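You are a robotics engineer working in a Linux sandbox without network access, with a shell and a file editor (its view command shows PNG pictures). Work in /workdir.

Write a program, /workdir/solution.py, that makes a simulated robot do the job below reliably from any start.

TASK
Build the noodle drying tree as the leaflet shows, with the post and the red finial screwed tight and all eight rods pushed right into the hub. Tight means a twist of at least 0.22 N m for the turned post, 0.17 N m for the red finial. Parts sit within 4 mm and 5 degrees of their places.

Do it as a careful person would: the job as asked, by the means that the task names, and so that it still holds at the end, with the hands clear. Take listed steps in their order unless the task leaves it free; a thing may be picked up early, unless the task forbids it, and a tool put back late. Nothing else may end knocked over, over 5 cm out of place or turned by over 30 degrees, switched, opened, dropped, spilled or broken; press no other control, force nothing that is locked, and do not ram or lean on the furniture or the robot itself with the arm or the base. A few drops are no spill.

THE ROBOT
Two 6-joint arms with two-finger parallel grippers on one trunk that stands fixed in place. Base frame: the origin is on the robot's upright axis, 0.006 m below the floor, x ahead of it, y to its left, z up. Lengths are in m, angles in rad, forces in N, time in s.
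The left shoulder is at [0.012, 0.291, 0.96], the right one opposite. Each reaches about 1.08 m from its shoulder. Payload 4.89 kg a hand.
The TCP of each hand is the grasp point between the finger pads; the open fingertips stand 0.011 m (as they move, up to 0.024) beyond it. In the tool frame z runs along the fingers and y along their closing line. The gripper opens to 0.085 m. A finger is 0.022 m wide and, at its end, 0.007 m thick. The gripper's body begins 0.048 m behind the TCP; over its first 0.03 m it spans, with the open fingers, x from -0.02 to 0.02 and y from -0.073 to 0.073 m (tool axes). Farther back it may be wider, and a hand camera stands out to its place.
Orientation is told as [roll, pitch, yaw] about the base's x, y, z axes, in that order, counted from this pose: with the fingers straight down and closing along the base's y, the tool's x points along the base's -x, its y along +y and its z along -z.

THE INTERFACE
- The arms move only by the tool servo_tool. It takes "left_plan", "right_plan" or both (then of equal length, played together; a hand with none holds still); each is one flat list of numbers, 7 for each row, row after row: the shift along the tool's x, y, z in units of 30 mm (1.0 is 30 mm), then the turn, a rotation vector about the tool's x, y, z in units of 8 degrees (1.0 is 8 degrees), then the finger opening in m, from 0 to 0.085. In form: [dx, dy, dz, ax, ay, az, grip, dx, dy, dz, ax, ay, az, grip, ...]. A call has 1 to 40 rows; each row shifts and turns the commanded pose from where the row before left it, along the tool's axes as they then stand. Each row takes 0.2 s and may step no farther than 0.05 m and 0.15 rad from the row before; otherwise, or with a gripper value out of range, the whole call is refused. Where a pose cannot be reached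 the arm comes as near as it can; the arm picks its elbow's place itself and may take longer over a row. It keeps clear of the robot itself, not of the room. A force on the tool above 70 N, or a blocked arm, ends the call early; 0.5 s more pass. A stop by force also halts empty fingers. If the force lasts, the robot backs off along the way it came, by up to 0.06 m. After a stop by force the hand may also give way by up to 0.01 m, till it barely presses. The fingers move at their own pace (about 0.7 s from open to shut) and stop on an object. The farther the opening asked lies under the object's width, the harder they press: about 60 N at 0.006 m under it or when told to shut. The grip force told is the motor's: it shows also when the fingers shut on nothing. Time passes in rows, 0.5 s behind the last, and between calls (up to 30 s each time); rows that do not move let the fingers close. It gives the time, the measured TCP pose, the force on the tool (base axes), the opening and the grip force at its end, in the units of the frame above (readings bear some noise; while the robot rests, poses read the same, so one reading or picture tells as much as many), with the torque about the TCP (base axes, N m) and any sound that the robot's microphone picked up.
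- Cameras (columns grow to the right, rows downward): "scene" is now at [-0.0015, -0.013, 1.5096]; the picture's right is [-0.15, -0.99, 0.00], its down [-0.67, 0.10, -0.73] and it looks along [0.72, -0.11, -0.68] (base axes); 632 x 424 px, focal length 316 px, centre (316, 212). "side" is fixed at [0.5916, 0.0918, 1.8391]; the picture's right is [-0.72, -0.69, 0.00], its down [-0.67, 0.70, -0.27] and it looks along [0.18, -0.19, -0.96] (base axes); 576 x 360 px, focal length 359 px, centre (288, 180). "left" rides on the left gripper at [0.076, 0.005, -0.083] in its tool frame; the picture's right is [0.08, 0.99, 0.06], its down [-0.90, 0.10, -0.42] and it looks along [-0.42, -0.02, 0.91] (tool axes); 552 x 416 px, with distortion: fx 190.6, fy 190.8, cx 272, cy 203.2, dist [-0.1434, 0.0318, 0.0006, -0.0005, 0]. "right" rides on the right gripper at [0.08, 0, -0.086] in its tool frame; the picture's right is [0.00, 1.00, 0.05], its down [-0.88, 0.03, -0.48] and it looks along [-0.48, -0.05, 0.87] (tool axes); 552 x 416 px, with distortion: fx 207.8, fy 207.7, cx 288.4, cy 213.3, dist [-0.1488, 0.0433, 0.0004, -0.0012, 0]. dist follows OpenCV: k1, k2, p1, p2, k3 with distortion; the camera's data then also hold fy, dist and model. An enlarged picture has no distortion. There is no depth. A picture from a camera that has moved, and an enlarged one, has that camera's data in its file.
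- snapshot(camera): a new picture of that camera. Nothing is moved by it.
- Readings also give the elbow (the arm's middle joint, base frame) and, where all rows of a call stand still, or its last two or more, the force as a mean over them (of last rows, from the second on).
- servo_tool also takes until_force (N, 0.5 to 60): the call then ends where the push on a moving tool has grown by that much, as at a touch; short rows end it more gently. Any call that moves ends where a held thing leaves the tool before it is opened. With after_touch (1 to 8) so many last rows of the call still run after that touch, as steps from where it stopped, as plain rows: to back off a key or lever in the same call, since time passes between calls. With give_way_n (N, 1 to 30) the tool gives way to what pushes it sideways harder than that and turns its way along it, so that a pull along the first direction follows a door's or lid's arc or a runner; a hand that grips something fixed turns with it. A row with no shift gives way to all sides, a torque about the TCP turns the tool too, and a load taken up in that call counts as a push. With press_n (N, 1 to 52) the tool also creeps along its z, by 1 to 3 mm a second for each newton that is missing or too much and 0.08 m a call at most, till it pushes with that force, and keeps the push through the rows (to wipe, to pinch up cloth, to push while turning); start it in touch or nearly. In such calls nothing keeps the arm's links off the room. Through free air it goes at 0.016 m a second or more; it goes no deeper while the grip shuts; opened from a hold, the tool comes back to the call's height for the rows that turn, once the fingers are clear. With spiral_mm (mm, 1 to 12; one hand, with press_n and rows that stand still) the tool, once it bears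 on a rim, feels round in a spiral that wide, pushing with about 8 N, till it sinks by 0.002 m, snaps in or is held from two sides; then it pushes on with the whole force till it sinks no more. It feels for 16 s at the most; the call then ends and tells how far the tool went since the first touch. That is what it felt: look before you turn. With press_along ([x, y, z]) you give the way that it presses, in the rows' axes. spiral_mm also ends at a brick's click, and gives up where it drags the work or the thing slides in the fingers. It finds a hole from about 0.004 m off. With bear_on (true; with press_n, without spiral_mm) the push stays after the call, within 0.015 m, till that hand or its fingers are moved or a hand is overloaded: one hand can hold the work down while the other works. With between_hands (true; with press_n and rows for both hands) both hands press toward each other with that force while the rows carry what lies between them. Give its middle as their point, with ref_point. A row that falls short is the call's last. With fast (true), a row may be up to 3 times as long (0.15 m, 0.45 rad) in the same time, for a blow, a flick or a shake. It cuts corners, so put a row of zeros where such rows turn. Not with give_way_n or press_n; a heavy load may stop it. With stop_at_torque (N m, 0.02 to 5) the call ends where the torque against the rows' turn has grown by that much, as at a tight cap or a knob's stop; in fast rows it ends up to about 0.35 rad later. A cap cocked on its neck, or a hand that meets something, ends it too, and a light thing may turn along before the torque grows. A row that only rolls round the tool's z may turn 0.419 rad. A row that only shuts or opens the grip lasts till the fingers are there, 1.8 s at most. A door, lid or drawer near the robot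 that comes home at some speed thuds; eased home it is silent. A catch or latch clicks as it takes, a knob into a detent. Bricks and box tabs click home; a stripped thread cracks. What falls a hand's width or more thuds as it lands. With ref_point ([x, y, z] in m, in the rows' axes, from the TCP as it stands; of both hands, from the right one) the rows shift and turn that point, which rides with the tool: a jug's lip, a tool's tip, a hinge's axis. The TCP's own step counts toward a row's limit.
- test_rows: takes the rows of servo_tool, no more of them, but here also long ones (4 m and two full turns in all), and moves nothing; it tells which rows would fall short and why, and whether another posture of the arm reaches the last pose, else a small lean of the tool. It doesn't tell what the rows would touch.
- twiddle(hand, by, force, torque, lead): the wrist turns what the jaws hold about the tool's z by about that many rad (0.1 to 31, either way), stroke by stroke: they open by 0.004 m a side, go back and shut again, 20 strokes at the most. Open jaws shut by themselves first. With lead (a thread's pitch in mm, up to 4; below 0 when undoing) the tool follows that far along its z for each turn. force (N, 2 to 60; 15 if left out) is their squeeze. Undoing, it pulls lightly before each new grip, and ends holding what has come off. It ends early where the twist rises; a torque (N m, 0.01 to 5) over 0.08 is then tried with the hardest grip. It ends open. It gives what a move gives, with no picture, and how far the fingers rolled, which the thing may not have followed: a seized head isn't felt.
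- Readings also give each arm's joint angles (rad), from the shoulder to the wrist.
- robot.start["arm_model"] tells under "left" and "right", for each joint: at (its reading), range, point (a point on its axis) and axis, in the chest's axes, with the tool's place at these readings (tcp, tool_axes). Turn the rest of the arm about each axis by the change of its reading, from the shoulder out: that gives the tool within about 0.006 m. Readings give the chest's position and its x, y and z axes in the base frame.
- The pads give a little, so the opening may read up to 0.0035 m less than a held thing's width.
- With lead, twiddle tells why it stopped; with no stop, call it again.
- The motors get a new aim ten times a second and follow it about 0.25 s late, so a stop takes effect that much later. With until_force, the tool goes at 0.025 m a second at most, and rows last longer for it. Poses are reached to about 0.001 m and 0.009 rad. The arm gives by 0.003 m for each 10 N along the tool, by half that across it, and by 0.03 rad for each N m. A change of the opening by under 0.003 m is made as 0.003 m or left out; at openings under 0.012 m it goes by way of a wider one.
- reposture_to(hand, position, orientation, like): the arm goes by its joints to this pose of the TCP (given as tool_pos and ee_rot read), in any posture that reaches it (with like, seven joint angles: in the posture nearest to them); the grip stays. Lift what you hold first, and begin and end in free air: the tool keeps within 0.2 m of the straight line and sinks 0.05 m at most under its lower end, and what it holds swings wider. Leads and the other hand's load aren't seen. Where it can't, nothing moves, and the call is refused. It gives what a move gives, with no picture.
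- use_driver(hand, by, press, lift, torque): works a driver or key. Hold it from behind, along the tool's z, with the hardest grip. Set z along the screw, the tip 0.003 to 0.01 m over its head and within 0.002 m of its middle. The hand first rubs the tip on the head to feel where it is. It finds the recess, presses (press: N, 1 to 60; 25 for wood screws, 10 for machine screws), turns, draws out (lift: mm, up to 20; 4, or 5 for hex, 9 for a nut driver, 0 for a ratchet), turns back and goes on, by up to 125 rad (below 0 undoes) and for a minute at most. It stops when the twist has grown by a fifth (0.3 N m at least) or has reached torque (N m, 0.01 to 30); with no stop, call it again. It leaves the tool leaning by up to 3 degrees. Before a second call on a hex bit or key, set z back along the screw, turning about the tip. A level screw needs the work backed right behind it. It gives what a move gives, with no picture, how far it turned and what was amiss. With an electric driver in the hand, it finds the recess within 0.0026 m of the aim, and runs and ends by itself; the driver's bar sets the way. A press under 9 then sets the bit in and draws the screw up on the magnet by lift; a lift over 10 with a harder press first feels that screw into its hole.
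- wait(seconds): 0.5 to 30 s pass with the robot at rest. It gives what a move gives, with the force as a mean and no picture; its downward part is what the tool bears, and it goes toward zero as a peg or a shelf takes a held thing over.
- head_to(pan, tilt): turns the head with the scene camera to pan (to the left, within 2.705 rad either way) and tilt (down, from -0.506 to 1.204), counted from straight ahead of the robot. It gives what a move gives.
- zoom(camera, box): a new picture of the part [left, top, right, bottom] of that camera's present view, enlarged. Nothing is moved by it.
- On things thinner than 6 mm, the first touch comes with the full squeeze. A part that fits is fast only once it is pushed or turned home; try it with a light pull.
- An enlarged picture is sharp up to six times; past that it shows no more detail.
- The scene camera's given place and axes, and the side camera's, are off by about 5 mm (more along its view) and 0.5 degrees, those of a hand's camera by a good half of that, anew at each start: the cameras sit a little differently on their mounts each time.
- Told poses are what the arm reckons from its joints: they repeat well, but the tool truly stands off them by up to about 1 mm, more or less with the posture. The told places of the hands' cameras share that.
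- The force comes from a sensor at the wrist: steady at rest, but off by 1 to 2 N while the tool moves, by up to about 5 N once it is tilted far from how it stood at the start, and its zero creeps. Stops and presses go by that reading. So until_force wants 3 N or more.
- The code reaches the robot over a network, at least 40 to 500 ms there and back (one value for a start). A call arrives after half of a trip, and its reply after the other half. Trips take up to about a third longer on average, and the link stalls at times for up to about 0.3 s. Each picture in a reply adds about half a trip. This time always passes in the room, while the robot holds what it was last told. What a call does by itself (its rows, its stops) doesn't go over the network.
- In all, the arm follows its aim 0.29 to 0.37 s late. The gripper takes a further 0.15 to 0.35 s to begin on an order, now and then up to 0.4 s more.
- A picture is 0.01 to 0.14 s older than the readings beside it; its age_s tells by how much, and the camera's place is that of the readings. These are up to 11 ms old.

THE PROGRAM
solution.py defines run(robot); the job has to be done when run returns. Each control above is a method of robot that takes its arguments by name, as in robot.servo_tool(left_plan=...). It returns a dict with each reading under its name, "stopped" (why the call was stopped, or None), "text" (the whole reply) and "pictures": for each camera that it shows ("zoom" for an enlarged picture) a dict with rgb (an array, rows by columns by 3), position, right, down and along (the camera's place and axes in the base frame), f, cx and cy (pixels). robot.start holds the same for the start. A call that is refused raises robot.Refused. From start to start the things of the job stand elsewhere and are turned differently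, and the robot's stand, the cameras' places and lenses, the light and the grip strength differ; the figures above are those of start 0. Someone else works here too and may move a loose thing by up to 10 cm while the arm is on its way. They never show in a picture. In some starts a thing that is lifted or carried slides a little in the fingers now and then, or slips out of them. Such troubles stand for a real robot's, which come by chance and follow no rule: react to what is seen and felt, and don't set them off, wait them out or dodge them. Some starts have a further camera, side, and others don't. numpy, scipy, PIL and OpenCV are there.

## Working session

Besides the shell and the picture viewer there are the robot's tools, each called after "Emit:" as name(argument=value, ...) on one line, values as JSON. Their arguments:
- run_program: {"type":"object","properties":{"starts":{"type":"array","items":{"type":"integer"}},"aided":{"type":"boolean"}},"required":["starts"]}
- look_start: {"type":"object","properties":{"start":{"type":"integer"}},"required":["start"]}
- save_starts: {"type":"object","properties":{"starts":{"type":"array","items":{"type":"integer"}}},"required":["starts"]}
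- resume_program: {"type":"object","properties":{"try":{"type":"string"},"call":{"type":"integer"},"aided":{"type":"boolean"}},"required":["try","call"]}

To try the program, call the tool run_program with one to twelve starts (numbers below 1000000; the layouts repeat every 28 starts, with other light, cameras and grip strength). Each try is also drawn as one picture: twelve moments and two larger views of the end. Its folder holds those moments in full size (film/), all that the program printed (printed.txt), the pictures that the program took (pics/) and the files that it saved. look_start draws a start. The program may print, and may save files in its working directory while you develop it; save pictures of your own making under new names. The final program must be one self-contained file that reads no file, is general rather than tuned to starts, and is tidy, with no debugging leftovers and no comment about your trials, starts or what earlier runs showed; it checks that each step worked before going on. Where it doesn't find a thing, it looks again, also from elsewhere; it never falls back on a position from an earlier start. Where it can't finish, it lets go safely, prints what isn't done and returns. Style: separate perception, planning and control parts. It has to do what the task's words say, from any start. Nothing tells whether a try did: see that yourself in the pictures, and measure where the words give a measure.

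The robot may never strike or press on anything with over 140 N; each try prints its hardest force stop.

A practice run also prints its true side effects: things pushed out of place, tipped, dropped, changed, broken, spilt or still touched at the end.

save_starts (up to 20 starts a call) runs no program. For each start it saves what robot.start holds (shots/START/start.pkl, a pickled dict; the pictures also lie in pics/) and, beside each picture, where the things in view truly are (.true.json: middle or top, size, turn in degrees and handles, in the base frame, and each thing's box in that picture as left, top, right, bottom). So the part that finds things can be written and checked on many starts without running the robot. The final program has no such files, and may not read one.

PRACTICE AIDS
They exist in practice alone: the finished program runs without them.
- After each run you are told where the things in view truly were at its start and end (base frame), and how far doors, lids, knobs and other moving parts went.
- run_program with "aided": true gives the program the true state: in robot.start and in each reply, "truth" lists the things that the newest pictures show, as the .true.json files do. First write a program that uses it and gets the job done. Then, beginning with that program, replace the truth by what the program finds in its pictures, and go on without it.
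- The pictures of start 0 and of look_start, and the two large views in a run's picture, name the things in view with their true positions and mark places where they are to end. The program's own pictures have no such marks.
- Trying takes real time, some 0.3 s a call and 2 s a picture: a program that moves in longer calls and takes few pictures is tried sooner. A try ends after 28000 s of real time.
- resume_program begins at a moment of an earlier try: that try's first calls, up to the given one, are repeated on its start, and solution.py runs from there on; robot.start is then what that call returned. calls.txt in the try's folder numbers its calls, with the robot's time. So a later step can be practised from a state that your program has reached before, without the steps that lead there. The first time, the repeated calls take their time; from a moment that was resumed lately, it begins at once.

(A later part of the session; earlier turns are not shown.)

```bash
cd /workdir && cat build.sh && wc -l src/*
```

```text
# ./build.sh -> dev build with recorder;  ./build.sh final -> clean file
cd /workdir
if [ "$1" = final ]; then cat src/*.py | grep -v '#DBG$' > solution.py; else cat src/*.py dev/hook.py > solution.py; fi
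python3 -m py_compile solution.py && wc -l solution.py
   152 src/00_head.py
   150 src/05_parts.py
   119 src/10_view.py
   133 src/12_fit.py
   203 src/14_search.py
    99 src/30_kin.py
   362 src/32_plan.py
   154 src/40_rig.py
   274 src/50_bench.py
   312 src/52_skills.py
   172 src/60_job.py
  2130 total
```

```bash
cd /workdir && cat src/52_skills.py
```

```text
class Hands:
    """Taking, passing, joining and turning parts. Each of these checks itself and raises Trouble if it fails."""

    def __init__(self, bench):
        self.bench, self.rig, self.planner = bench, bench.rig, bench.planner

    def reach_for(self, part, grip):
        """Brings the open fingers round a part, after a last look at it from close by."""
        bench, rig, hand = self.bench, self.rig, grip.hand
        planned = bench.where(part) @ grip.pose
        rig.asked[hand] = min(grip.width + WIDE_PLAY, 0.085)
        bench.go(hand, backed(planned, STANDOFF if np.isfinite(self.planner.strain(hand, backed(planned))) else 0.035))
        if part.carrier is None:
            bench.watch_lying(hand, part)
        elif part.carrier in HANDS:
            if fit_widely([(part, bench.look_at(hand, part))], Freedom(part, 0.003, 0.03)) < 0.45:
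                raise Trouble(f"the {hand} hand does not see the {part.shape.name} that it is offered")
        else:
            bench.watch_tree(hand, part)
        pose = bench.where(part) @ grip.pose
        if norm(place(pose) - place(planned)) > 0.007:
            raise Trouble(f"the {part.shape.name} has moved")
        rig.asked[hand] = grip.width + PLAY
        rig.settle(hand, backed(pose, 0.03))
        stop = rig.slide(hand, pose, 0.004, until_force=7)
        note("reach", hand, (place(pose) - place(planned)) * 1000, (place(inverse(pose) @ rig.tools[hand])) * 1000, stop)  #DBG
        if stop and norm(place(rig.tools[hand]) - place(pose)) > 0.003:
            rig.slide(hand, backed(pose, 0.035))
            self.planner.shunned.append(pose)
            raise Trouble(f"the fingers met something beside the {part.shape.name}")

    def close_on(self, part, grip, squeeze=0.008):
        self.rig.set_fingers(grip.hand, grip.width - squeeze)
        note("closed", self.rig.opening(grip.hand) - grip.width, self.rig.reply[grip.hand + "_finger_force"], self.rig.force(grip.hand))  #DBG
        if not -0.0045 < self.rig.opening(grip.hand) - grip.width < 0.004:
            self.planner.shunned.append(self.rig.tools[grip.hand])
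            self.let_go(grip.hand, max(grip.width, self.rig.opening(grip.hand)))
            raise Trouble(f"the {grip.hand} hand did not get hold of the {part.shape.name}")

    def let_go(self, hand, width=None):
        self.rig.set_fingers(hand, (width or self.rig.opening(hand)) + PLAY)
        self.rig.slide(hand, backed(self.rig.tools[hand], 0.04))

    def pick_up(self, part, sockets):
        """Takes a part from the table; where it has to be tipped first, a finger goes under its edge and lifts that."""
        plans = [(self.planner.pick(part, sockets, tipping), tipping) for tipping in tippings(part)]
        grip, tipping = min(plans or [(self.planner.pick(part, sockets), None)], key=lambda plan: plan[0].cost)
        if grip.cost > HOPELESS + HANDOVER_COST + 10:
            part.lost = True
            raise Trouble(f"no hand can get at the {part.shape.name}")
        self.bench.go_home(OTHER[grip.hand])
        note("take", part.shape.name, grip.hand, "cost", grip.cost, "at", place(grip.pose), axis(grip.pose), "tool", axis(self.bench.where(part) @ grip.pose))  #DBG
        if tipping is None:
            self.reach_for(part, grip)
        else:
            self.reach_for(part, grip._replace(pose=tipping @ scooping(grip.pose), width=0.085 - PLAY))
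            self.rig.set_fingers(grip.hand, grip.width + PLAY)
            self.rig.slide(grip.hand, part.pose @ tipping @ grip.pose, 0.003)
        self.take(part, grip)

    def take(self, part, grip):
        """Closes on a part between the fingers, and lifts it off the table or has the other hand let go."""
        rig, giver = self.rig, part.carrier
        self.close_on(part, grip)
        part.pose, part.carrier = inverse(grip.pose), grip.hand
        if giver:
            self.let_go(giver)
        else:
            tool = rig.tools[grip.hand]
            rig.follow(grip.hand, np.concatenate([line(tool, lifted(tool), 0.01), [backed(lifted(tool), 0.015)]]))
        self.bench.watch_held(part)

    def plan_mounting(self, part, sockets):
        """For a part as it now sits in the hand: the cost of mounting it, the socket and the tool's pose there."""
        held = Grasps(inverse(part.pose)[None], np.array([self.rig.opening(part.carrier)]), np.zeros(1))
        costs, indices, poses = self.planner.mounting(part.carrier, part.shape, held, sockets, 72)
        note("mounting cost", costs[0], axis(poses[0]))  #DBG
        return costs[0], sockets[indices[0]], poses[0]

    def fetch(self, part, sockets):
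        """Gets a part into a hand that can mount it. Returns the socket and the tool's pose there."""
        if part.carrier is None:
            self.pick_up(part, sockets)
        for patience in (2, 4, 8, 12):
            cost, socket, pose = self.plan_mounting(part, sockets)
            if cost < HANDOVER_COST + patience:
                self.bench.go_home(OTHER[part.carrier])
                return socket, pose
            offer, grip = self.planner.handover(part, sockets)
            self.bench.go_home(grip.hand)
            self.bench.go(part.carrier, offer)
            self.bench.watch_held(part)
            note("take", part.shape.name, grip.hand, "cost", grip.cost, "at", place(grip.pose), axis(grip.pose), "tool", axis(self.bench.where(part) @ grip.pose))  #DBG
            self.reach_for(part, grip)
            self.take(part, grip)
        raise Trouble(f"no hand can bring the {part.shape.name} to its place")

    def present(self, part, sockets):
        """Brings a part just before a socket, in line with it. Returns the socket and the tool's pose when home."""
        bench, rig = self.bench, self.rig
        socket, pose = self.fetch(part, sockets)
        hand = part.carrier

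        def aim(gap):
            return lined_up(pose, pose @ part.pose, bench.where(socket.base) @ socket.pose @ motion(gap * UP))

        landmark = socket.base if socket.base.shape.name == "hub" else bench.foot
        bench.go(hand, self.planner.vantage(hand, aim(socket.depth + 0.025), landmark))
        bench.watch_tree(hand)
        for _ in range(3):
            bench.watch_held(part)
            if not alike(aim(0), pose, 0.015, 0.1):
                raise Trouble(f"the {part.shape.name} is no longer held as planned")
            bench.go(hand, self.planner.in_sight(part, aim(socket.depth + 0.014)))
            if bench.watch_joint(part, socket) > 0.7:
                break
        if norm(place(rig.tools[hand]) - place(aim(socket.depth + 0.014))) > 0.015:
            rig.settle(hand, aim(socket.depth + 0.014))
        rig.settle(hand, aim(socket.depth + 0.004))
        return socket, aim(0)

    def push(self, hand, home, way):
        """Pushes gently toward the tool's home pose till it gets no farther. Returns how far short of home it stops."""
        rig = self.rig
        short = (place(home) - place(rig.tools[hand])) @ way
        for _ in range(6):
            stop = rig.slide(hand, motion(0.01 * way) @ home, 0.0012, until_force=float(4 - 3 * way[2]))
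            before, short = short, (place(home) - place(rig.tools[hand])) @ way
            note("push", apply(inverse(frame(place(home), -way, UP + .1 * X)), place(rig.tools[hand])) * 1000, rig.force(hand), bool(stop))  #DBG
            if not stop or before - short < 0.0006:
                break
        return short

    def sideways_push(self, hand, way, idle):
        """Leans on what has stopped the tool; returns the direction in which that pushes it aside, if it does."""
        rig = self.rig
        rig.follow(hand, np.array([motion(0.0012 * way) @ rig.aims[hand]] * 4))
        force = rig.force(hand) - idle
        aside = force - (force @ way) * way
        note("lean", force @ way, aside)  #DBG
        return unit(aside) if norm(aside) > max(-0.27 * force @ way, 0.5) else None

    def work_in(self, hand, home, socket):
        """Pushes a held part into a socket: it yields to a chamfer, and feels about if it meets the rim.

        Returns whether the part came to a stop at its home.
        """
        rig, seat = self.rig, self.bench.where(socket.base) @ socket.pose
        way, idle = -axis(seat), rig.force(hand)
        for offset in ((0, 0), (2.5, 0), (-2.5, 0), (0, 2.5), (0, -2.5), (5, 0), (-5, 0), (7.5, 0), (-7.5, 0)):
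            aim = motion(seat[:3, :2] @ offset / 1000) @ home
            for nudges in range(7):
                if nudges or any(offset):
                    rig.slide(hand, motion(-(short + 0.002) * way) @ aim, 0.002)
                short = self.push(hand, aim, way)
                if short < 0.003:
                    rig.slide(hand, motion(0.0007 * way) @ rig.aims[hand])  # takes up what the stop has given way
                    return short > -0.008
                aside = self.sideways_push(hand, way, idle)
                rig.slide(hand, motion(-0.003 * way) @ rig.aims[hand])
                if aside is None or nudges > 2 and short > 0.7 * socket.depth:
                    break
                aim = motion(0.0013 * aside) @ aim
            if short < 0.7 * socket.depth:
                break
        return False

    def attach(self, part, socket, gap=0.0):
        """Notes that a held part now sits in a socket, and lets go of it."""
        hand, held = part.carrier, inverse(self.bench.where(socket.base)) @ self.bench.where(part)
        droop = motion(turn=-DROOP * Y * (part.shape.name == "rod"), about=part.shape.level(ROD_PIVOT) * UP)
        part.carrier, part.seat = socket.base, socket.pose @ droop
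        part.pose = frame(apply(part.seat, gap * UP), axis(part.seat), axis(held, 0))
        self.let_go(hand)

    def plug_in(self, part, sockets):
        """Slides a part all the way into one of the sockets."""
        socket, home = self.present(part, sockets)
        rig, hand, out = self.rig, part.carrier, axis(self.bench.where(socket.base) @ socket.pose)
        if not self.work_in(hand, home, socket) or not rig.holds(hand):
            inside = socket.depth + (place(home) - place(rig.tools[hand])) @ out
            rig.slide(hand, motion((inside + 0.015) * out) @ rig.tools[hand], 0.004)
            self.planner.shunned.append(home)
            raise Trouble(f"the {part.shape.name} did not go in")
        self.attach(part, socket)

    def start_thread(self, part, socket):
        """Sets a threaded part on, gives it a first turn and tries it with a light pull."""
        rig = self.rig
        socket, home = self.present(part, [socket])
        hand = part.carrier
        short = self.push(hand, home, -UP)
        press = dict(press_n=6, press_along=(-rig.tools[hand][2, :3]).tolist())
        if short > socket.depth - 0.002:
            rig.stay(hand, 3, spiral_mm=3, **press)
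            note("spiral", rig.reply["text"][-300:])  #DBG
        stop = rig.swing(hand, -FIRST_STROKE, place(self.bench.where(part)), step=0.06, **press)
        seated = rig.tools[hand]
        note("first stroke", (place(seated) - place(home))[2] * 1000, rig.force(hand), stop)  #DBG
        for _ in range(2):  # the first pull only takes the press off
            stop = rig.slide(hand, motion(0.015 * UP) @ seated, 0.001, until_force=6)
            note("pull", (place(rig.tools[hand]) - place(seated)) * 1000, rig.force(hand), bool(stop))  #DBG
            if not stop or not rig.holds(hand):
                raise Trouble(f"the thread of the {part.shape.name} did not catch")
        self.attach(part, socket, seated[2, 3] - home[2, 3])

    def screw_down(self, part):
        """Turns a started part, stroke by stroke, till it is tight."""
        bench, rig = self.bench, self.rig
        grip, stroke = self.planner.turning(part, (-5.0, -3.0, -2.2, -1.5, -0.9), place(bench.foot.pose))
        note("screw", grip.hand, grip.cost, stroke, grip.width, grip.hand and axis(grip.pose))  #DBG
        if grip.cost > HOPELESS + 10:
            raise Trouble(f"no hand can turn the {part.shape.name}")
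        hand = grip.hand
        bench.go_home(OTHER[hand])
        self.reach_for(part, grip)
        start, centre = bench.where(part) @ grip.pose, place(bench.foot.pose)
        snug = tight = False
        for _ in range(6 + int(60 / -stroke)):
            rig.settle(hand, start)
            if snug:
                snug, tight = False, self.tighten(part, grip, centre)
                if tight:
                    break
            else:
                snug, sunk, felt = self.spin_down(part, grip, stroke, centre)
                start, centre = motion(felt - sunk * UP) @ start, centre + felt
            rig.swing(hand, angle_near(start @ inverse(rig.tools[hand]), -stroke / 2), centre)
        self.let_go(hand, grip.width)
        if not tight:
            self.planner.shunned.append(start)
            raise Trouble(f"the {part.shape.name} does not get tight")
        note("tight, gap left", (part.pose[2, 3] - part.seat[2, 3]) * 1000)  #DBG
        part.pose = part.seat

    def spin_down(self, part, grip, stroke, centre):
        """One stroke with a soft grip.

        Returns whether the twist rose, how far the part sank, and how far off the centre its axis was felt to be.
        """
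        rig, hand = self.rig, grip.hand
        self.close_on(part, grip, squeeze=0.003)
        gripped = rig.tools[hand]
        stop = rig.swing(hand, stroke, centre, LEAD * stroke, stop_at_torque=0.11)
        turn = rig.tools[hand] @ inverse(gripped)
        sunk = min(-LEAD * angle_near(turn, stroke / 2), part.pose[2, 3] - part.seat[2, 3])
        note("stroke", angle_near(turn, stroke / 2), rig.twist(hand, centre), rig.force(hand), pivot_offset(turn, centre) * 1000, bool(stop))  #DBG
        part.pose = motion(-sunk * UP) @ part.pose
        rig.set_fingers(hand, grip.width + PLAY)
        return bool(stop), sunk, pivot_offset(turn, centre)

    def tighten(self, part, grip, centre):
        """Turns on in small steps with a hard grip, bearing down so that the foot does not spin, and opens.

        Returns whether the part came to a hard stop with a twist well past tight.
        """
        rig, hand = self.rig, grip.hand
        slack, twists = rig.twist(hand, centre), [0.0]
        self.close_on(part, grip)
        rig.slide(hand, motion(-0.003 * UP) @ rig.aims[hand])
        for count in range(75):
            rig.follow(hand, swung(rig.aims[hand], [-0.011] * 2, centre))
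            twists.append(rig.twist(hand, centre) - slack)
            seated = twists[-1] > np.clip(np.median(twists[-7:]) + 0.12, FIRM_TWIST, 1.5 * FIRM_TWIST)
            if seated or count > 4 and max(twists) < 0.075:
                break
        note("  force", rig.force(hand))  #DBG
        rig.slide(hand, motion(0.003 * UP) @ rig.aims[hand])
        rig.set_fingers(hand, grip.width + PLAY)
        drift = rig.twist(hand, centre) - slack
        note("  twists", np.round(twists, 2), "drift", drift)  #DBG
        return seated and twists[-1] - drift > 1.25 * THREADS[part.shape.name]

    def reseat(self, rod, grip, hole, angle=0.0):
        """Grips a rod in its hole, swings the hub round by it if an angle is given, levels it and pushes it home."""
        bench, rig, hand = self.bench, self.rig, grip.hand
        bench.go_home(OTHER[hand])
        self.reach_for(rod, grip)
        self.close_on(rod, grip)
        if angle:
            start = rig.tools[hand]
            rig.swing(hand, angle, place(bench.foot.pose), step=0.05)
            hole.base.pose = swung(hole.base.pose, turn_of(rig.tools[hand] @ inverse(start))[2], np.zeros(3))
            note("hub turned", angle, rig.force(hand))  #DBG
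        level = bench.where(hole.base) @ hole.pose
        home = lined_up(rig.tools[hand], bench.where(rod), level)
        rig.slide(hand, motion(max(rod.offset[2], 0.002) * axis(level)) @ home, 0.002)
        self.work_in(hand, home, hole)
        self.let_go(hand)
        rod.pose = rod.seat

    def straighten(self, rod, grip):
        """Guides a rod that points aside in its hole into line, between fingers that do not quite shut on it."""
        in_line = lined_up(grip.pose, np.eye(4), inverse(rod.pose) @ rod.seat)
        self.bench.go_home(OTHER[grip.hand])
        self.reach_for(rod, grip._replace(pose=in_line, width=grip.width + PLAY))
        for play in (0.009, 0.005, 0.001):
            self.rig.set_fingers(grip.hand, grip.width + play)
        note("guided", self.rig.opening(grip.hand) - grip.width, self.rig.reply[grip.hand + "_finger_force"])  #DBG
        self.let_go(grip.hand)
        rod.pose = rod.seat

    def lay_down(self, part):
        """Lays a held part on a free spot of the table."""
        self.bench.go_home(OTHER[part.carrier])
        hand, pose = part.carrier, self.planner.laying(part)
        self.bench.go(hand, motion(0.03 * UP) @ pose)
        self.rig.slide(hand, motion(-0.01 * UP) @ pose, 0.002, until_force=4)
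        part.pose, part.carrier, part.lost = self.bench.where(part), None, True
        self.let_go(hand)
```

```bash
cd /workdir && cat src/00_head.py src/40_rig.py src/60_job.py
```

```text
"""Builds the noodle drying tree: post into foot, hub on post, finial on top, eight rods in the hub.

The file has five parts: geometry, perception (pictures to poses), planning (poses to motions),
control (motions to robot calls) and the job, which ties them together step by step.
Poses are 4 x 4 matrices in the base frame; lengths are in m and angles in rad.
"""
import copy
import itertools
from collections import namedtuple
from contextlib import contextmanager, suppress
from functools import cached_property, lru_cache, partial

import cv2
import numpy as np
from scipy import ndimage
from scipy.sparse.csgraph import dijkstra
from scipy.spatial import cKDTree
from scipy.spatial.transform import Rotation

HANDS = ("left", "right")
OTHER = {"left": "right", "right": "left"}


class Trouble(Exception):
    """A step did not work; the message says why."""

    tries = 12  # how often such a step is tried in all


class Impasse(Trouble):
    """A trouble that trying again is unlikely to mend."""

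    tries = 4


# ======================================================================================
# Geometry
# ======================================================================================

X, Y, UP = np.eye(3)


def unit(v):
    v = np.asarray(v, float)
    return v / np.maximum(np.linalg.norm(v, axis=-1, keepdims=True), 1e-12)


def norm(v):
    return np.linalg.norm(v, axis=-1)


def heading(angle):
    """The level direction at this angle from the base's x axis."""
    return np.stack([np.cos(angle), np.sin(angle), np.zeros_like(angle, float)], -1)


def bearing(v):
    return np.arctan2(v[..., 1], v[..., 0])


def wrap(angle, period=2 * np.pi):
    return (angle + period / 2) % period - period / 2


def frame(origin, z, x):
    """Poses with the given z axes, and x axes as near to the given ones as can be."""
    origin, z, x = np.broadcast_arrays(np.asarray(origin, float), unit(z), np.asarray(x, float))
    y = unit(np.cross(z, x))
    pose = np.zeros(origin.shape[:-1] + (4, 4))
    pose[..., :3, :] = np.stack([np.cross(y, z), y, z, origin], -1)
    pose[..., 3, 3] = 1
    return pose


def motion(shift=(0, 0, 0), turn=(0, 0, 0), about=(0, 0, 0)):
    """Rigid motions: a turn (rotation vector) about a point, then a shift."""
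    shift, turn, about = np.broadcast_arrays(*(np.asarray(a, float) for a in (shift, turn, about)))
    shape = shift.shape[:-1]
    pose = np.zeros(shape + (4, 4))
    pose[..., :3, :3] = Rotation.from_rotvec(turn.reshape(-1, 3).copy()).as_matrix().reshape(shape + (3, 3))
    pose[..., :3, 3] = shift + about - np.einsum("...ij,...j->...i", pose[..., :3, :3], about)
    pose[..., 3, 3] = 1
    return pose


def inverse(pose):
    return np.linalg.inv(pose)


def apply(pose, points):
    """Points, given in the axes of one pose, in the outer frame."""
    return np.asarray(points) @ pose[:3, :3].T + pose[:3, 3]


def place(pose):
    return pose[..., :3, 3]


def axis(pose, index=2):
    return pose[..., :3, index]


def turn_of(pose):
    return Rotation.from_matrix(pose[..., :3, :3]).as_rotvec()


def turn_between(a, b):
    """The smallest turn that takes direction a to direction b."""
    normal = np.cross(a, b)
    return unit(normal) * np.arctan2(norm(normal), np.sum(a * b, -1))[..., None]


def alike(pose, other, distance, angle):
    """Whether two poses lie within a distance and an angle of each other."""
    return norm(place(pose) - place(other)) < distance and norm(turn_of(pose @ inverse(other))) < angle


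def angle_near(turn, guess):
    """The angle of a turn about an upright axis, counted so that it lies within half a turn of a guess."""
    return guess + wrap(turn_of(turn)[2] - guess)


def pivot_offset(turn, guess):
    """How far the upright axis of a turn lies from a guess; damped where the turn is too small to tell."""
    slopes = np.eye(2) - turn[:2, :2]
    return np.r_[np.linalg.solve(slopes.T @ slopes + 0.5 * np.eye(2), slopes.T @ (apply(turn, guess) - guess)[:2]), 0]


def line(start, end, step, turn_step=0.1):
    """Poses along the straight way from one pose to another, without the first."""
    shift, turn = place(end) - place(start), turn_of(end @ inverse(start))
    count = max(1, int(np.ceil(max(norm(shift) / step, norm(turn) / turn_step))))
    share = np.arange(1, count + 1)[:, None] / count
    return motion(share * shift, share * turn, place(start)) @ start


def combinations(*ranges):
    """Every combination of the values, as one flat array for each range."""
    return [grid.ravel() for grid in np.meshgrid(*ranges, indexing="ij")]


def ramp(value, zero, one):
    """Goes from 0 to 1 as the value goes from `zero` to `one`."""
    return np.clip((value - zero) / (one - zero), 0, 1)


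def moved(poses, balls):
    """Balls (x, y, z, radius), given in the axes of the poses, in the outer frame."""
    centres = balls[..., :3] @ np.swapaxes(poses[..., :3, :3], -1, -2) + place(poses)[..., None, :]
    return np.concatenate([centres, np.broadcast_to(balls[..., 3:], centres.shape[:-1] + (1,))], -1)


# ======================================================================================
# Control
# ======================================================================================

class Rig:
    """The robot: its readings, its moves and its cameras."""

    def __init__(self, robot, parts):
        self.robot, self.parts, start = robot, parts, robot.start
        self.arms = {hand: Arm(hand, start["arm_model"][hand], np.array(start["chest position"])) for hand in HANDS}
        self.homes = {hand: frame(self.arms[hand].base * (1, 0.9, 1) + (0.4, 0, 0.25), -UP, -X) for hand in HANDS}
        self.read(start)
        self.aims, self.checks = dict(self.tools), dict.fromkeys(HANDS, 1)
        self.asked = {hand: min(self.opening(hand), 0.085) for hand in HANDS}
        self.lenses = {camera: Lens() for camera in ("scene", *HANDS)}
        self.cameras = {camera: View(start["pictures"][camera], lens) for camera, lens in self.lenses.items()}
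        self.mounts = {hand: inverse(self.tools[hand]) @ self.cameras[hand].pose for hand in HANDS}

    def read(self, reply):
        self.reply = reply
        self.tools = {hand: motion(reply[hand + "_tool_pos"],
                                   Rotation.from_euler("xyz", reply[hand + "_ee_rot"]).as_rotvec())
                      @ frame(np.zeros(3), -UP, -X) for hand in HANDS}

    def opening(self, hand):
        return self.reply[hand + "_opening"]

    def holds(self, hand):
        """Whether something keeps the fingers from shutting as far as asked."""
        return self.opening(hand) > self.asked[hand] + 0.002

    def force(self, hand):
        return np.array(self.reply[hand + "_ft_force"])

    def twist(self, hand, centre):
        """The torque on the hand about the upright line through a centre."""
        return (self.reply[hand + "_moment"] + np.cross(place(self.tools[hand]) - centre, self.force(hand)))[2]

    def posture(self, hand):
        return self.arms[hand].solve(self.tools[hand], strict=False)

    def balls(self, hand, poses=None, opening=None):
        """Balls that stand in for an arm: as it is now, or with its tool at given poses."""
        if poses is None:
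            poses, opening = self.tools[hand], self.opening(hand)
        gripper = gripper_balls(opening, place(backed(self.mounts[hand], 0.02)))
        return np.concatenate([moved(poses, gripper), self.arms[hand].balls(self.arms[hand].solve(poses, False))], -2)

    @contextmanager
    def imagined_home(self, hand):
        """Lets plans be made as if this hand had gone home already."""
        tools = self.tools
        self.tools = {**tools, hand: self.homes[hand]}
        try:
            yield
        finally:
            self.tools = tools

    def preview(self, camera, **tools):
        """The geometry of a camera's whole picture: now, or with a hand at a given pose."""
        view = copy.copy(self.cameras[camera])
        view.parts, view.tools = self.parts, {**self.tools, **tools}
        view.balls = np.concatenate([self.balls(hand, view.tools[hand], self.opening(hand)) for hand in HANDS])
        if camera in HANDS:
            view.pose = view.tools[camera] @ self.mounts[camera]
        return view

    def look(self, camera, points=None, border=0.012):
        """A new picture: the whole view, or an enlargement that frames the points."""
        view = self.preview(camera)
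        if points is None:
            picture = self.robot.snapshot(camera=camera)["pictures"][camera]
        else:
            pixels = view.project(np.reshape(points, (-1, 1, 3)) + border * np.r_[np.eye(3), -np.eye(3)])
            low, high = np.clip([pixels.min((0, 1)), pixels.max((0, 1))], 0, view.size)
            size = view.size * np.clip(np.max((high - low) / view.size), 1 / 6, 1)
            low = np.clip((low + high - size) / 2, 0, view.size - size)
            picture = self.robot.zoom(camera=camera, box=[int(x) for x in np.r_[low, low + size]])["pictures"]["zoom"]
        return View(picture, view.lens, view.tools, view.balls, view.parts)

    def turn_head(self, pan):
        self.read(self.robot.head_to(pan=pan, tilt=self.reply["head pan, tilt"][1]))
        self.cameras["scene"] = self.look("scene")

    def follow(self, hand, poses, **options):
        """Leads the tool through the poses, one to a row. Returns why it stopped early, or None.

        Rows count from the commanded pose, the aim, which the robot does not tell; it is reckoned along here.
        """
        for chunk in np.array_split(poses, -(-len(poses) // 40)):
            way = np.concatenate([[self.aims[hand]], chunk])
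            steps = inverse(way[:-1]) @ chunk
            rows = np.c_[place(steps) / 0.03, turn_of(steps) / np.radians(8), np.full(len(steps), self.asked[hand])]
            try:
                self.read(self.robot.servo_tool(**{hand + "_plan": rows.ravel().tolist()}, **options))
            except self.robot.Refused as refusal:
                raise Trouble(f"a move of the {hand} hand was refused: {refusal}") from refusal
            stop, self.aims[hand] = self.reply["stopped"], chunk[-1]
            if not stop and not alike(self.tools[hand], chunk[-1], 0.012, 0.08):
                stop = "the arm fell short"
            if stop and "row's line" in stop:
                way = np.concatenate([way[:1]] + [line(start, end, 0.0002) for start, end in zip(way, chunk)])
                self.aims[hand] = way[np.argmin(norm(place(way) - place(self.tools[hand])))]
            elif stop or "press_n" in options:
                self.aims[hand], self.checks[hand] = self.tools[hand], 0
            if stop:
                return stop
        return None

    def check_aim(self, hand):
        """In free air the tool scatters round its aim, so the mean of their differences corrects the reckoning."""
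        aim, tool = self.aims[hand], self.tools[hand]
        self.checks[hand] = min(self.checks[hand] + 1, 4) if norm(place(tool) - place(aim)) < 0.002 else 1
        self.aims[hand] = motion((place(tool) - place(aim)) / self.checks[hand],
                                 turn_of(tool @ inverse(aim)) / self.checks[hand], place(aim)) @ aim

    def stay(self, hand, rows, **options):
        return self.follow(hand, np.array([self.aims[hand]] * rows), **options)

    def set_fingers(self, hand, opening):
        self.asked[hand] = float(np.clip(opening, 0, 0.085))
        self.stay(hand, 3)

    def travel(self, hand, legs):
        """Goes through free air from posture to posture; along narrow legs slowly, ready to stop at a touch."""
        for narrow, group in itertools.groupby(legs, lambda leg: leg.narrow):
            ways = [sweep(self.arms[hand], leg.start, leg.end) for leg in group]
            stop = self.follow(hand, np.concatenate([np.concatenate([way, way[-1:]]) for way in ways]),
                               **(dict(until_force=9) if narrow else {}))
            if stop:
                raise Trouble(f"the {hand} hand was stopped on its way: {stop}")
        self.check_aim(hand)

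    def slide(self, hand, pose, step=0.015, **options):
        """Goes straight to a pose. Returns why it stopped early, or None."""
        return self.follow(hand, line(self.aims[hand], pose, step), **options)

    def settle(self, hand, pose):
        """Goes gently and straight to a pose in free air."""
        for _ in range(3):
            stop = self.follow(hand, np.concatenate([line(self.aims[hand], pose, 0.008, 0.05), [pose]]))
            if stop:
                raise Trouble(f"the {hand} hand was stopped on its way: {stop}")
            self.check_aim(hand)
            if self.checks[hand] > 1:
                break

    def swing(self, hand, angle, centre, rise=0.0, step=0.14, **options):
        """Turns the tool about the upright line through a centre while it rises. Returns why it stopped, or None."""
        share = np.r_[np.linspace(0, 1, int(abs(angle) / step) + 2)[1:], 1, 1]
        return self.follow(hand, motion(share[:, None] * rise * UP) @ swung(self.tools[hand], share * angle, centre),
                           **options)


class Job:
    """The leaflet's steps, in their order. A step that fails is tried again from what is then seen."""

    def __init__(self, robot):
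        self.rig = Rig(robot, parts=[])
        self.bench = Bench(self.rig)
        self.hands, self.planner = Hands(self.bench), self.bench.planner
        self.allowances = iter(np.linspace(0.0014, 0.0022, 9))  # how far off a rod may sit, at each check in turn

    def steps(self):
        yield "finding the parts", self.bench.survey
        yield "screwing the post into the foot", self.fit_post
        yield "putting the hub on the post", self.fit_hub
        yield "screwing the finial on", self.fit_finial
        for number in range(1, 9):
            yield f"pushing rod {number} in", partial(self.fit_rods, number)
        yield "checking the rods", self.check_rods

    def part(self, name):
        return self.bench.named(name)[0]

    def socket_for(self, name, base, level, own_level, depth):
        """A socket where a level of the part meets a level of its base; all in mm of the table of kinds."""
        shape, base = self.part(name).shape, self.part(base)
        return Socket(base, motion((base.shape.level(level) - shape.level(own_level)) * UP), depth * shape.size / 1000)

    def holes(self):
        hub, rod = self.part("hub"), self.part("rod").shape
        return [Socket(hub, frame((0.0185 * rod.size + rod.half) * out + hub.shape.level(13) * UP, out, UP),
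                       hub.shape.radius - 0.0185 * rod.size) for out in heading(np.arange(8) * np.pi / 4)]

    def filled(self):
        """The rods in the hub, by the numbers of their holes."""
        return {round(bearing(place(part.pose)) / (np.pi / 4)) % 8: part
                for part in self.bench.mounted() if part.shape.name == "rod"}

    def screw_on(self, part, socket):
        if part.carrier is not socket.base:
            self.hands.start_thread(part, socket)
        self.hands.screw_down(part)

    def fit_post(self):
        self.screw_on(self.part("post"), self.socket_for("post", "foot", 30, 12, 12))

    def fit_hub(self):
        self.hands.plug_in(self.part("hub"), [self.socket_for("hub", "post", 166.8, 0, 55.2)])

    def fit_finial(self):
        self.screw_on(self.part("finial"), self.socket_for("finial", "hub", 44, 0, 11.2))

    def fit_rods(self, count):
        """Adds rods, each next to those before, till the hub has so many."""
        while len(self.filled()) < count:
            filled = self.filled()
            holes = [hole for k, hole in enumerate(self.holes())
                     if k not in filled and (not filled or (k + 1) % 8 in filled or (k - 1) % 8 in filled)]
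            held = [rod for rod in self.bench.named("rod") if rod.carrier in HANDS]
            rod = held[0] if held else self.choose_rod(holes)
            self.hands.plug_in(rod, holes)

    def choose_rod(self, holes):
        """The rod that is easiest to bring to one of the holes; turns the hub first if that helps much."""
        lying = [rod for rod in self.bench.named("rod") if rod.carrier is None]
        nearest = {min(lying, key=lambda rod: norm(place(rod.pose) - arm.base)) for arm in self.rig.arms.values()}
        costs = {rod: self.planner.pick(rod, holes).cost for rod in lying if rod in nearest}
        if min(costs.values()) > 4.5:
            costs = {rod: self.planner.pick(rod, holes).cost for rod in lying}
        rod = min(costs, key=costs.get)
        note("rod costs", np.array(list(costs.values())))  #DBG
        if costs[rod] > 4.5 and self.filled():
            self.bring_holes_round(rod, holes, costs[rod] - 2.5)
        return rod

    def bring_holes_round(self, rod, holes, worth):
        """Turns the hub, if that lowers the cost of fitting the rod to less than `worth`."""
        hub, costs = self.part("hub"), {}
        pose = hub.pose
        for angle in np.radians([45, -45, 90, -90, 135, -135]):
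            hub.pose = swung(pose, angle, np.zeros(3))
            costs[angle] = self.planner.pick(rod, holes).cost
        hub.pose = pose
        angles = sorted((angle for angle in costs if costs[angle] < worth), key=costs.get)
        note("turn costs", np.array(list(costs.values())))  #DBG
        if angles:
            self.turn_hub(angles)

    def turn_hub(self, angles):
        """Turns the hub by one of the angles, if one of its rods is in reach for that."""
        plans = [(number, rod, *self.planner.turning(rod, angles, place(self.bench.foot.pose)))
                 for number, rod in self.filled().items()]
        number, rod, grip, angle = min(plans, key=lambda plan: plan[2].cost)
        note("turn", angle, grip.hand, grip.cost)  #DBG
        if grip.cost < HOPELESS:
            self.hands.reseat(rod, grip, self.holes()[number], angle)

    def check_rods(self):
        """Looks the tree over and trues up the rods that sit off their places, till none does."""
        self.fit_rods(8)
        for allowance in self.allowances:
            self.bench.inspect_tree()
            if any(part.lost for part in self.bench.parts):
                raise Trouble("a part is not seen on the tree")
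            strays = [(rod, self.holes()[number]) for number, rod in self.filled().items()
                      if max(abs(rod.offset[1]), rod.offset[2] / 1.3) > allowance]
            if not strays:
                return
            for rod, hole in strays:
                self.true_up(rod, hole)
        raise Impasse("the rods do not stay in their places")

    def true_up(self, rod, hole):
        """Pushes a rod home or straightens it; one that is well off but out of reach is brought round instead."""
        _, aside, gap = rod.offset
        grip, _ = self.planner.turning(rod, [0.0], place(self.bench.foot.pose))
        note("true up", rod.offset * 1000, grip.hand, grip.cost, grip.hand and place(grip.pose), grip.hand and axis(self.bench.where(rod) @ grip.pose))  #DBG
        if grip.cost > HOPELESS / 2:
            if norm(rod.offset[1:]) > 0.0025:
                self.turn_hub(np.radians([90, -90, 135, -135, 45]))
        elif gap > 1.3 * abs(aside):
            self.hands.reseat(rod, grip, hole)
        else:
            self.hands.straighten(rod, grip)

    def take_stock(self, failures):
        """Notes what the hands have lost and finds what is missing; the more has failed, the more thoroughly."""
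        bench = self.bench
        for part in bench.held():
            if not self.rig.holds(part.carrier):
                part.pose, part.carrier, part.lost = bench.where(part), None, True
                bench.tree_in_doubt = True
            elif failures == Trouble.tries // 2:
                self.hands.lay_down(part)
        if bench.table.space is not None and (bench.tree_in_doubt or failures % 3 == 2):
            bench.inspect_tree()
        for part in bench.parts:
            if part.lost:
                bench.find_again(part)

    def persist(self, step):
        self.planner.shunned.clear()
        for failures in itertools.count():
            try:
                self.take_stock(failures)
                return step()
            except Trouble as trouble:
                note("TROUBLE", trouble)  #DBG
                if failures + 1 >= trouble.tries:
                    raise

    def withdraw(self):
        """Lays down what the hands still hold and takes them out of the way, as far as that can be done."""
        for hand in HANDS * 3:
            with suppress(Trouble):
                for part in self.bench.held():
                    if part.carrier == hand and self.rig.holds(hand):
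                        self.hands.lay_down(part)
                self.bench.go_home(hand)


def run(robot):
    job = Job(robot)
    steps = list(job.steps())
    for index, (title, step) in enumerate(steps):
        note("=====", title, job.rig.reply["clock"])  #DBG
        try:
            job.persist(step)
        except Trouble as trouble:
            print(f"Stopped because {trouble}. Not done: {', '.join(title for title, _ in steps[index:])}.")
            break
    else:
        print("The noodle drying tree is built.")
    job.withdraw()
```

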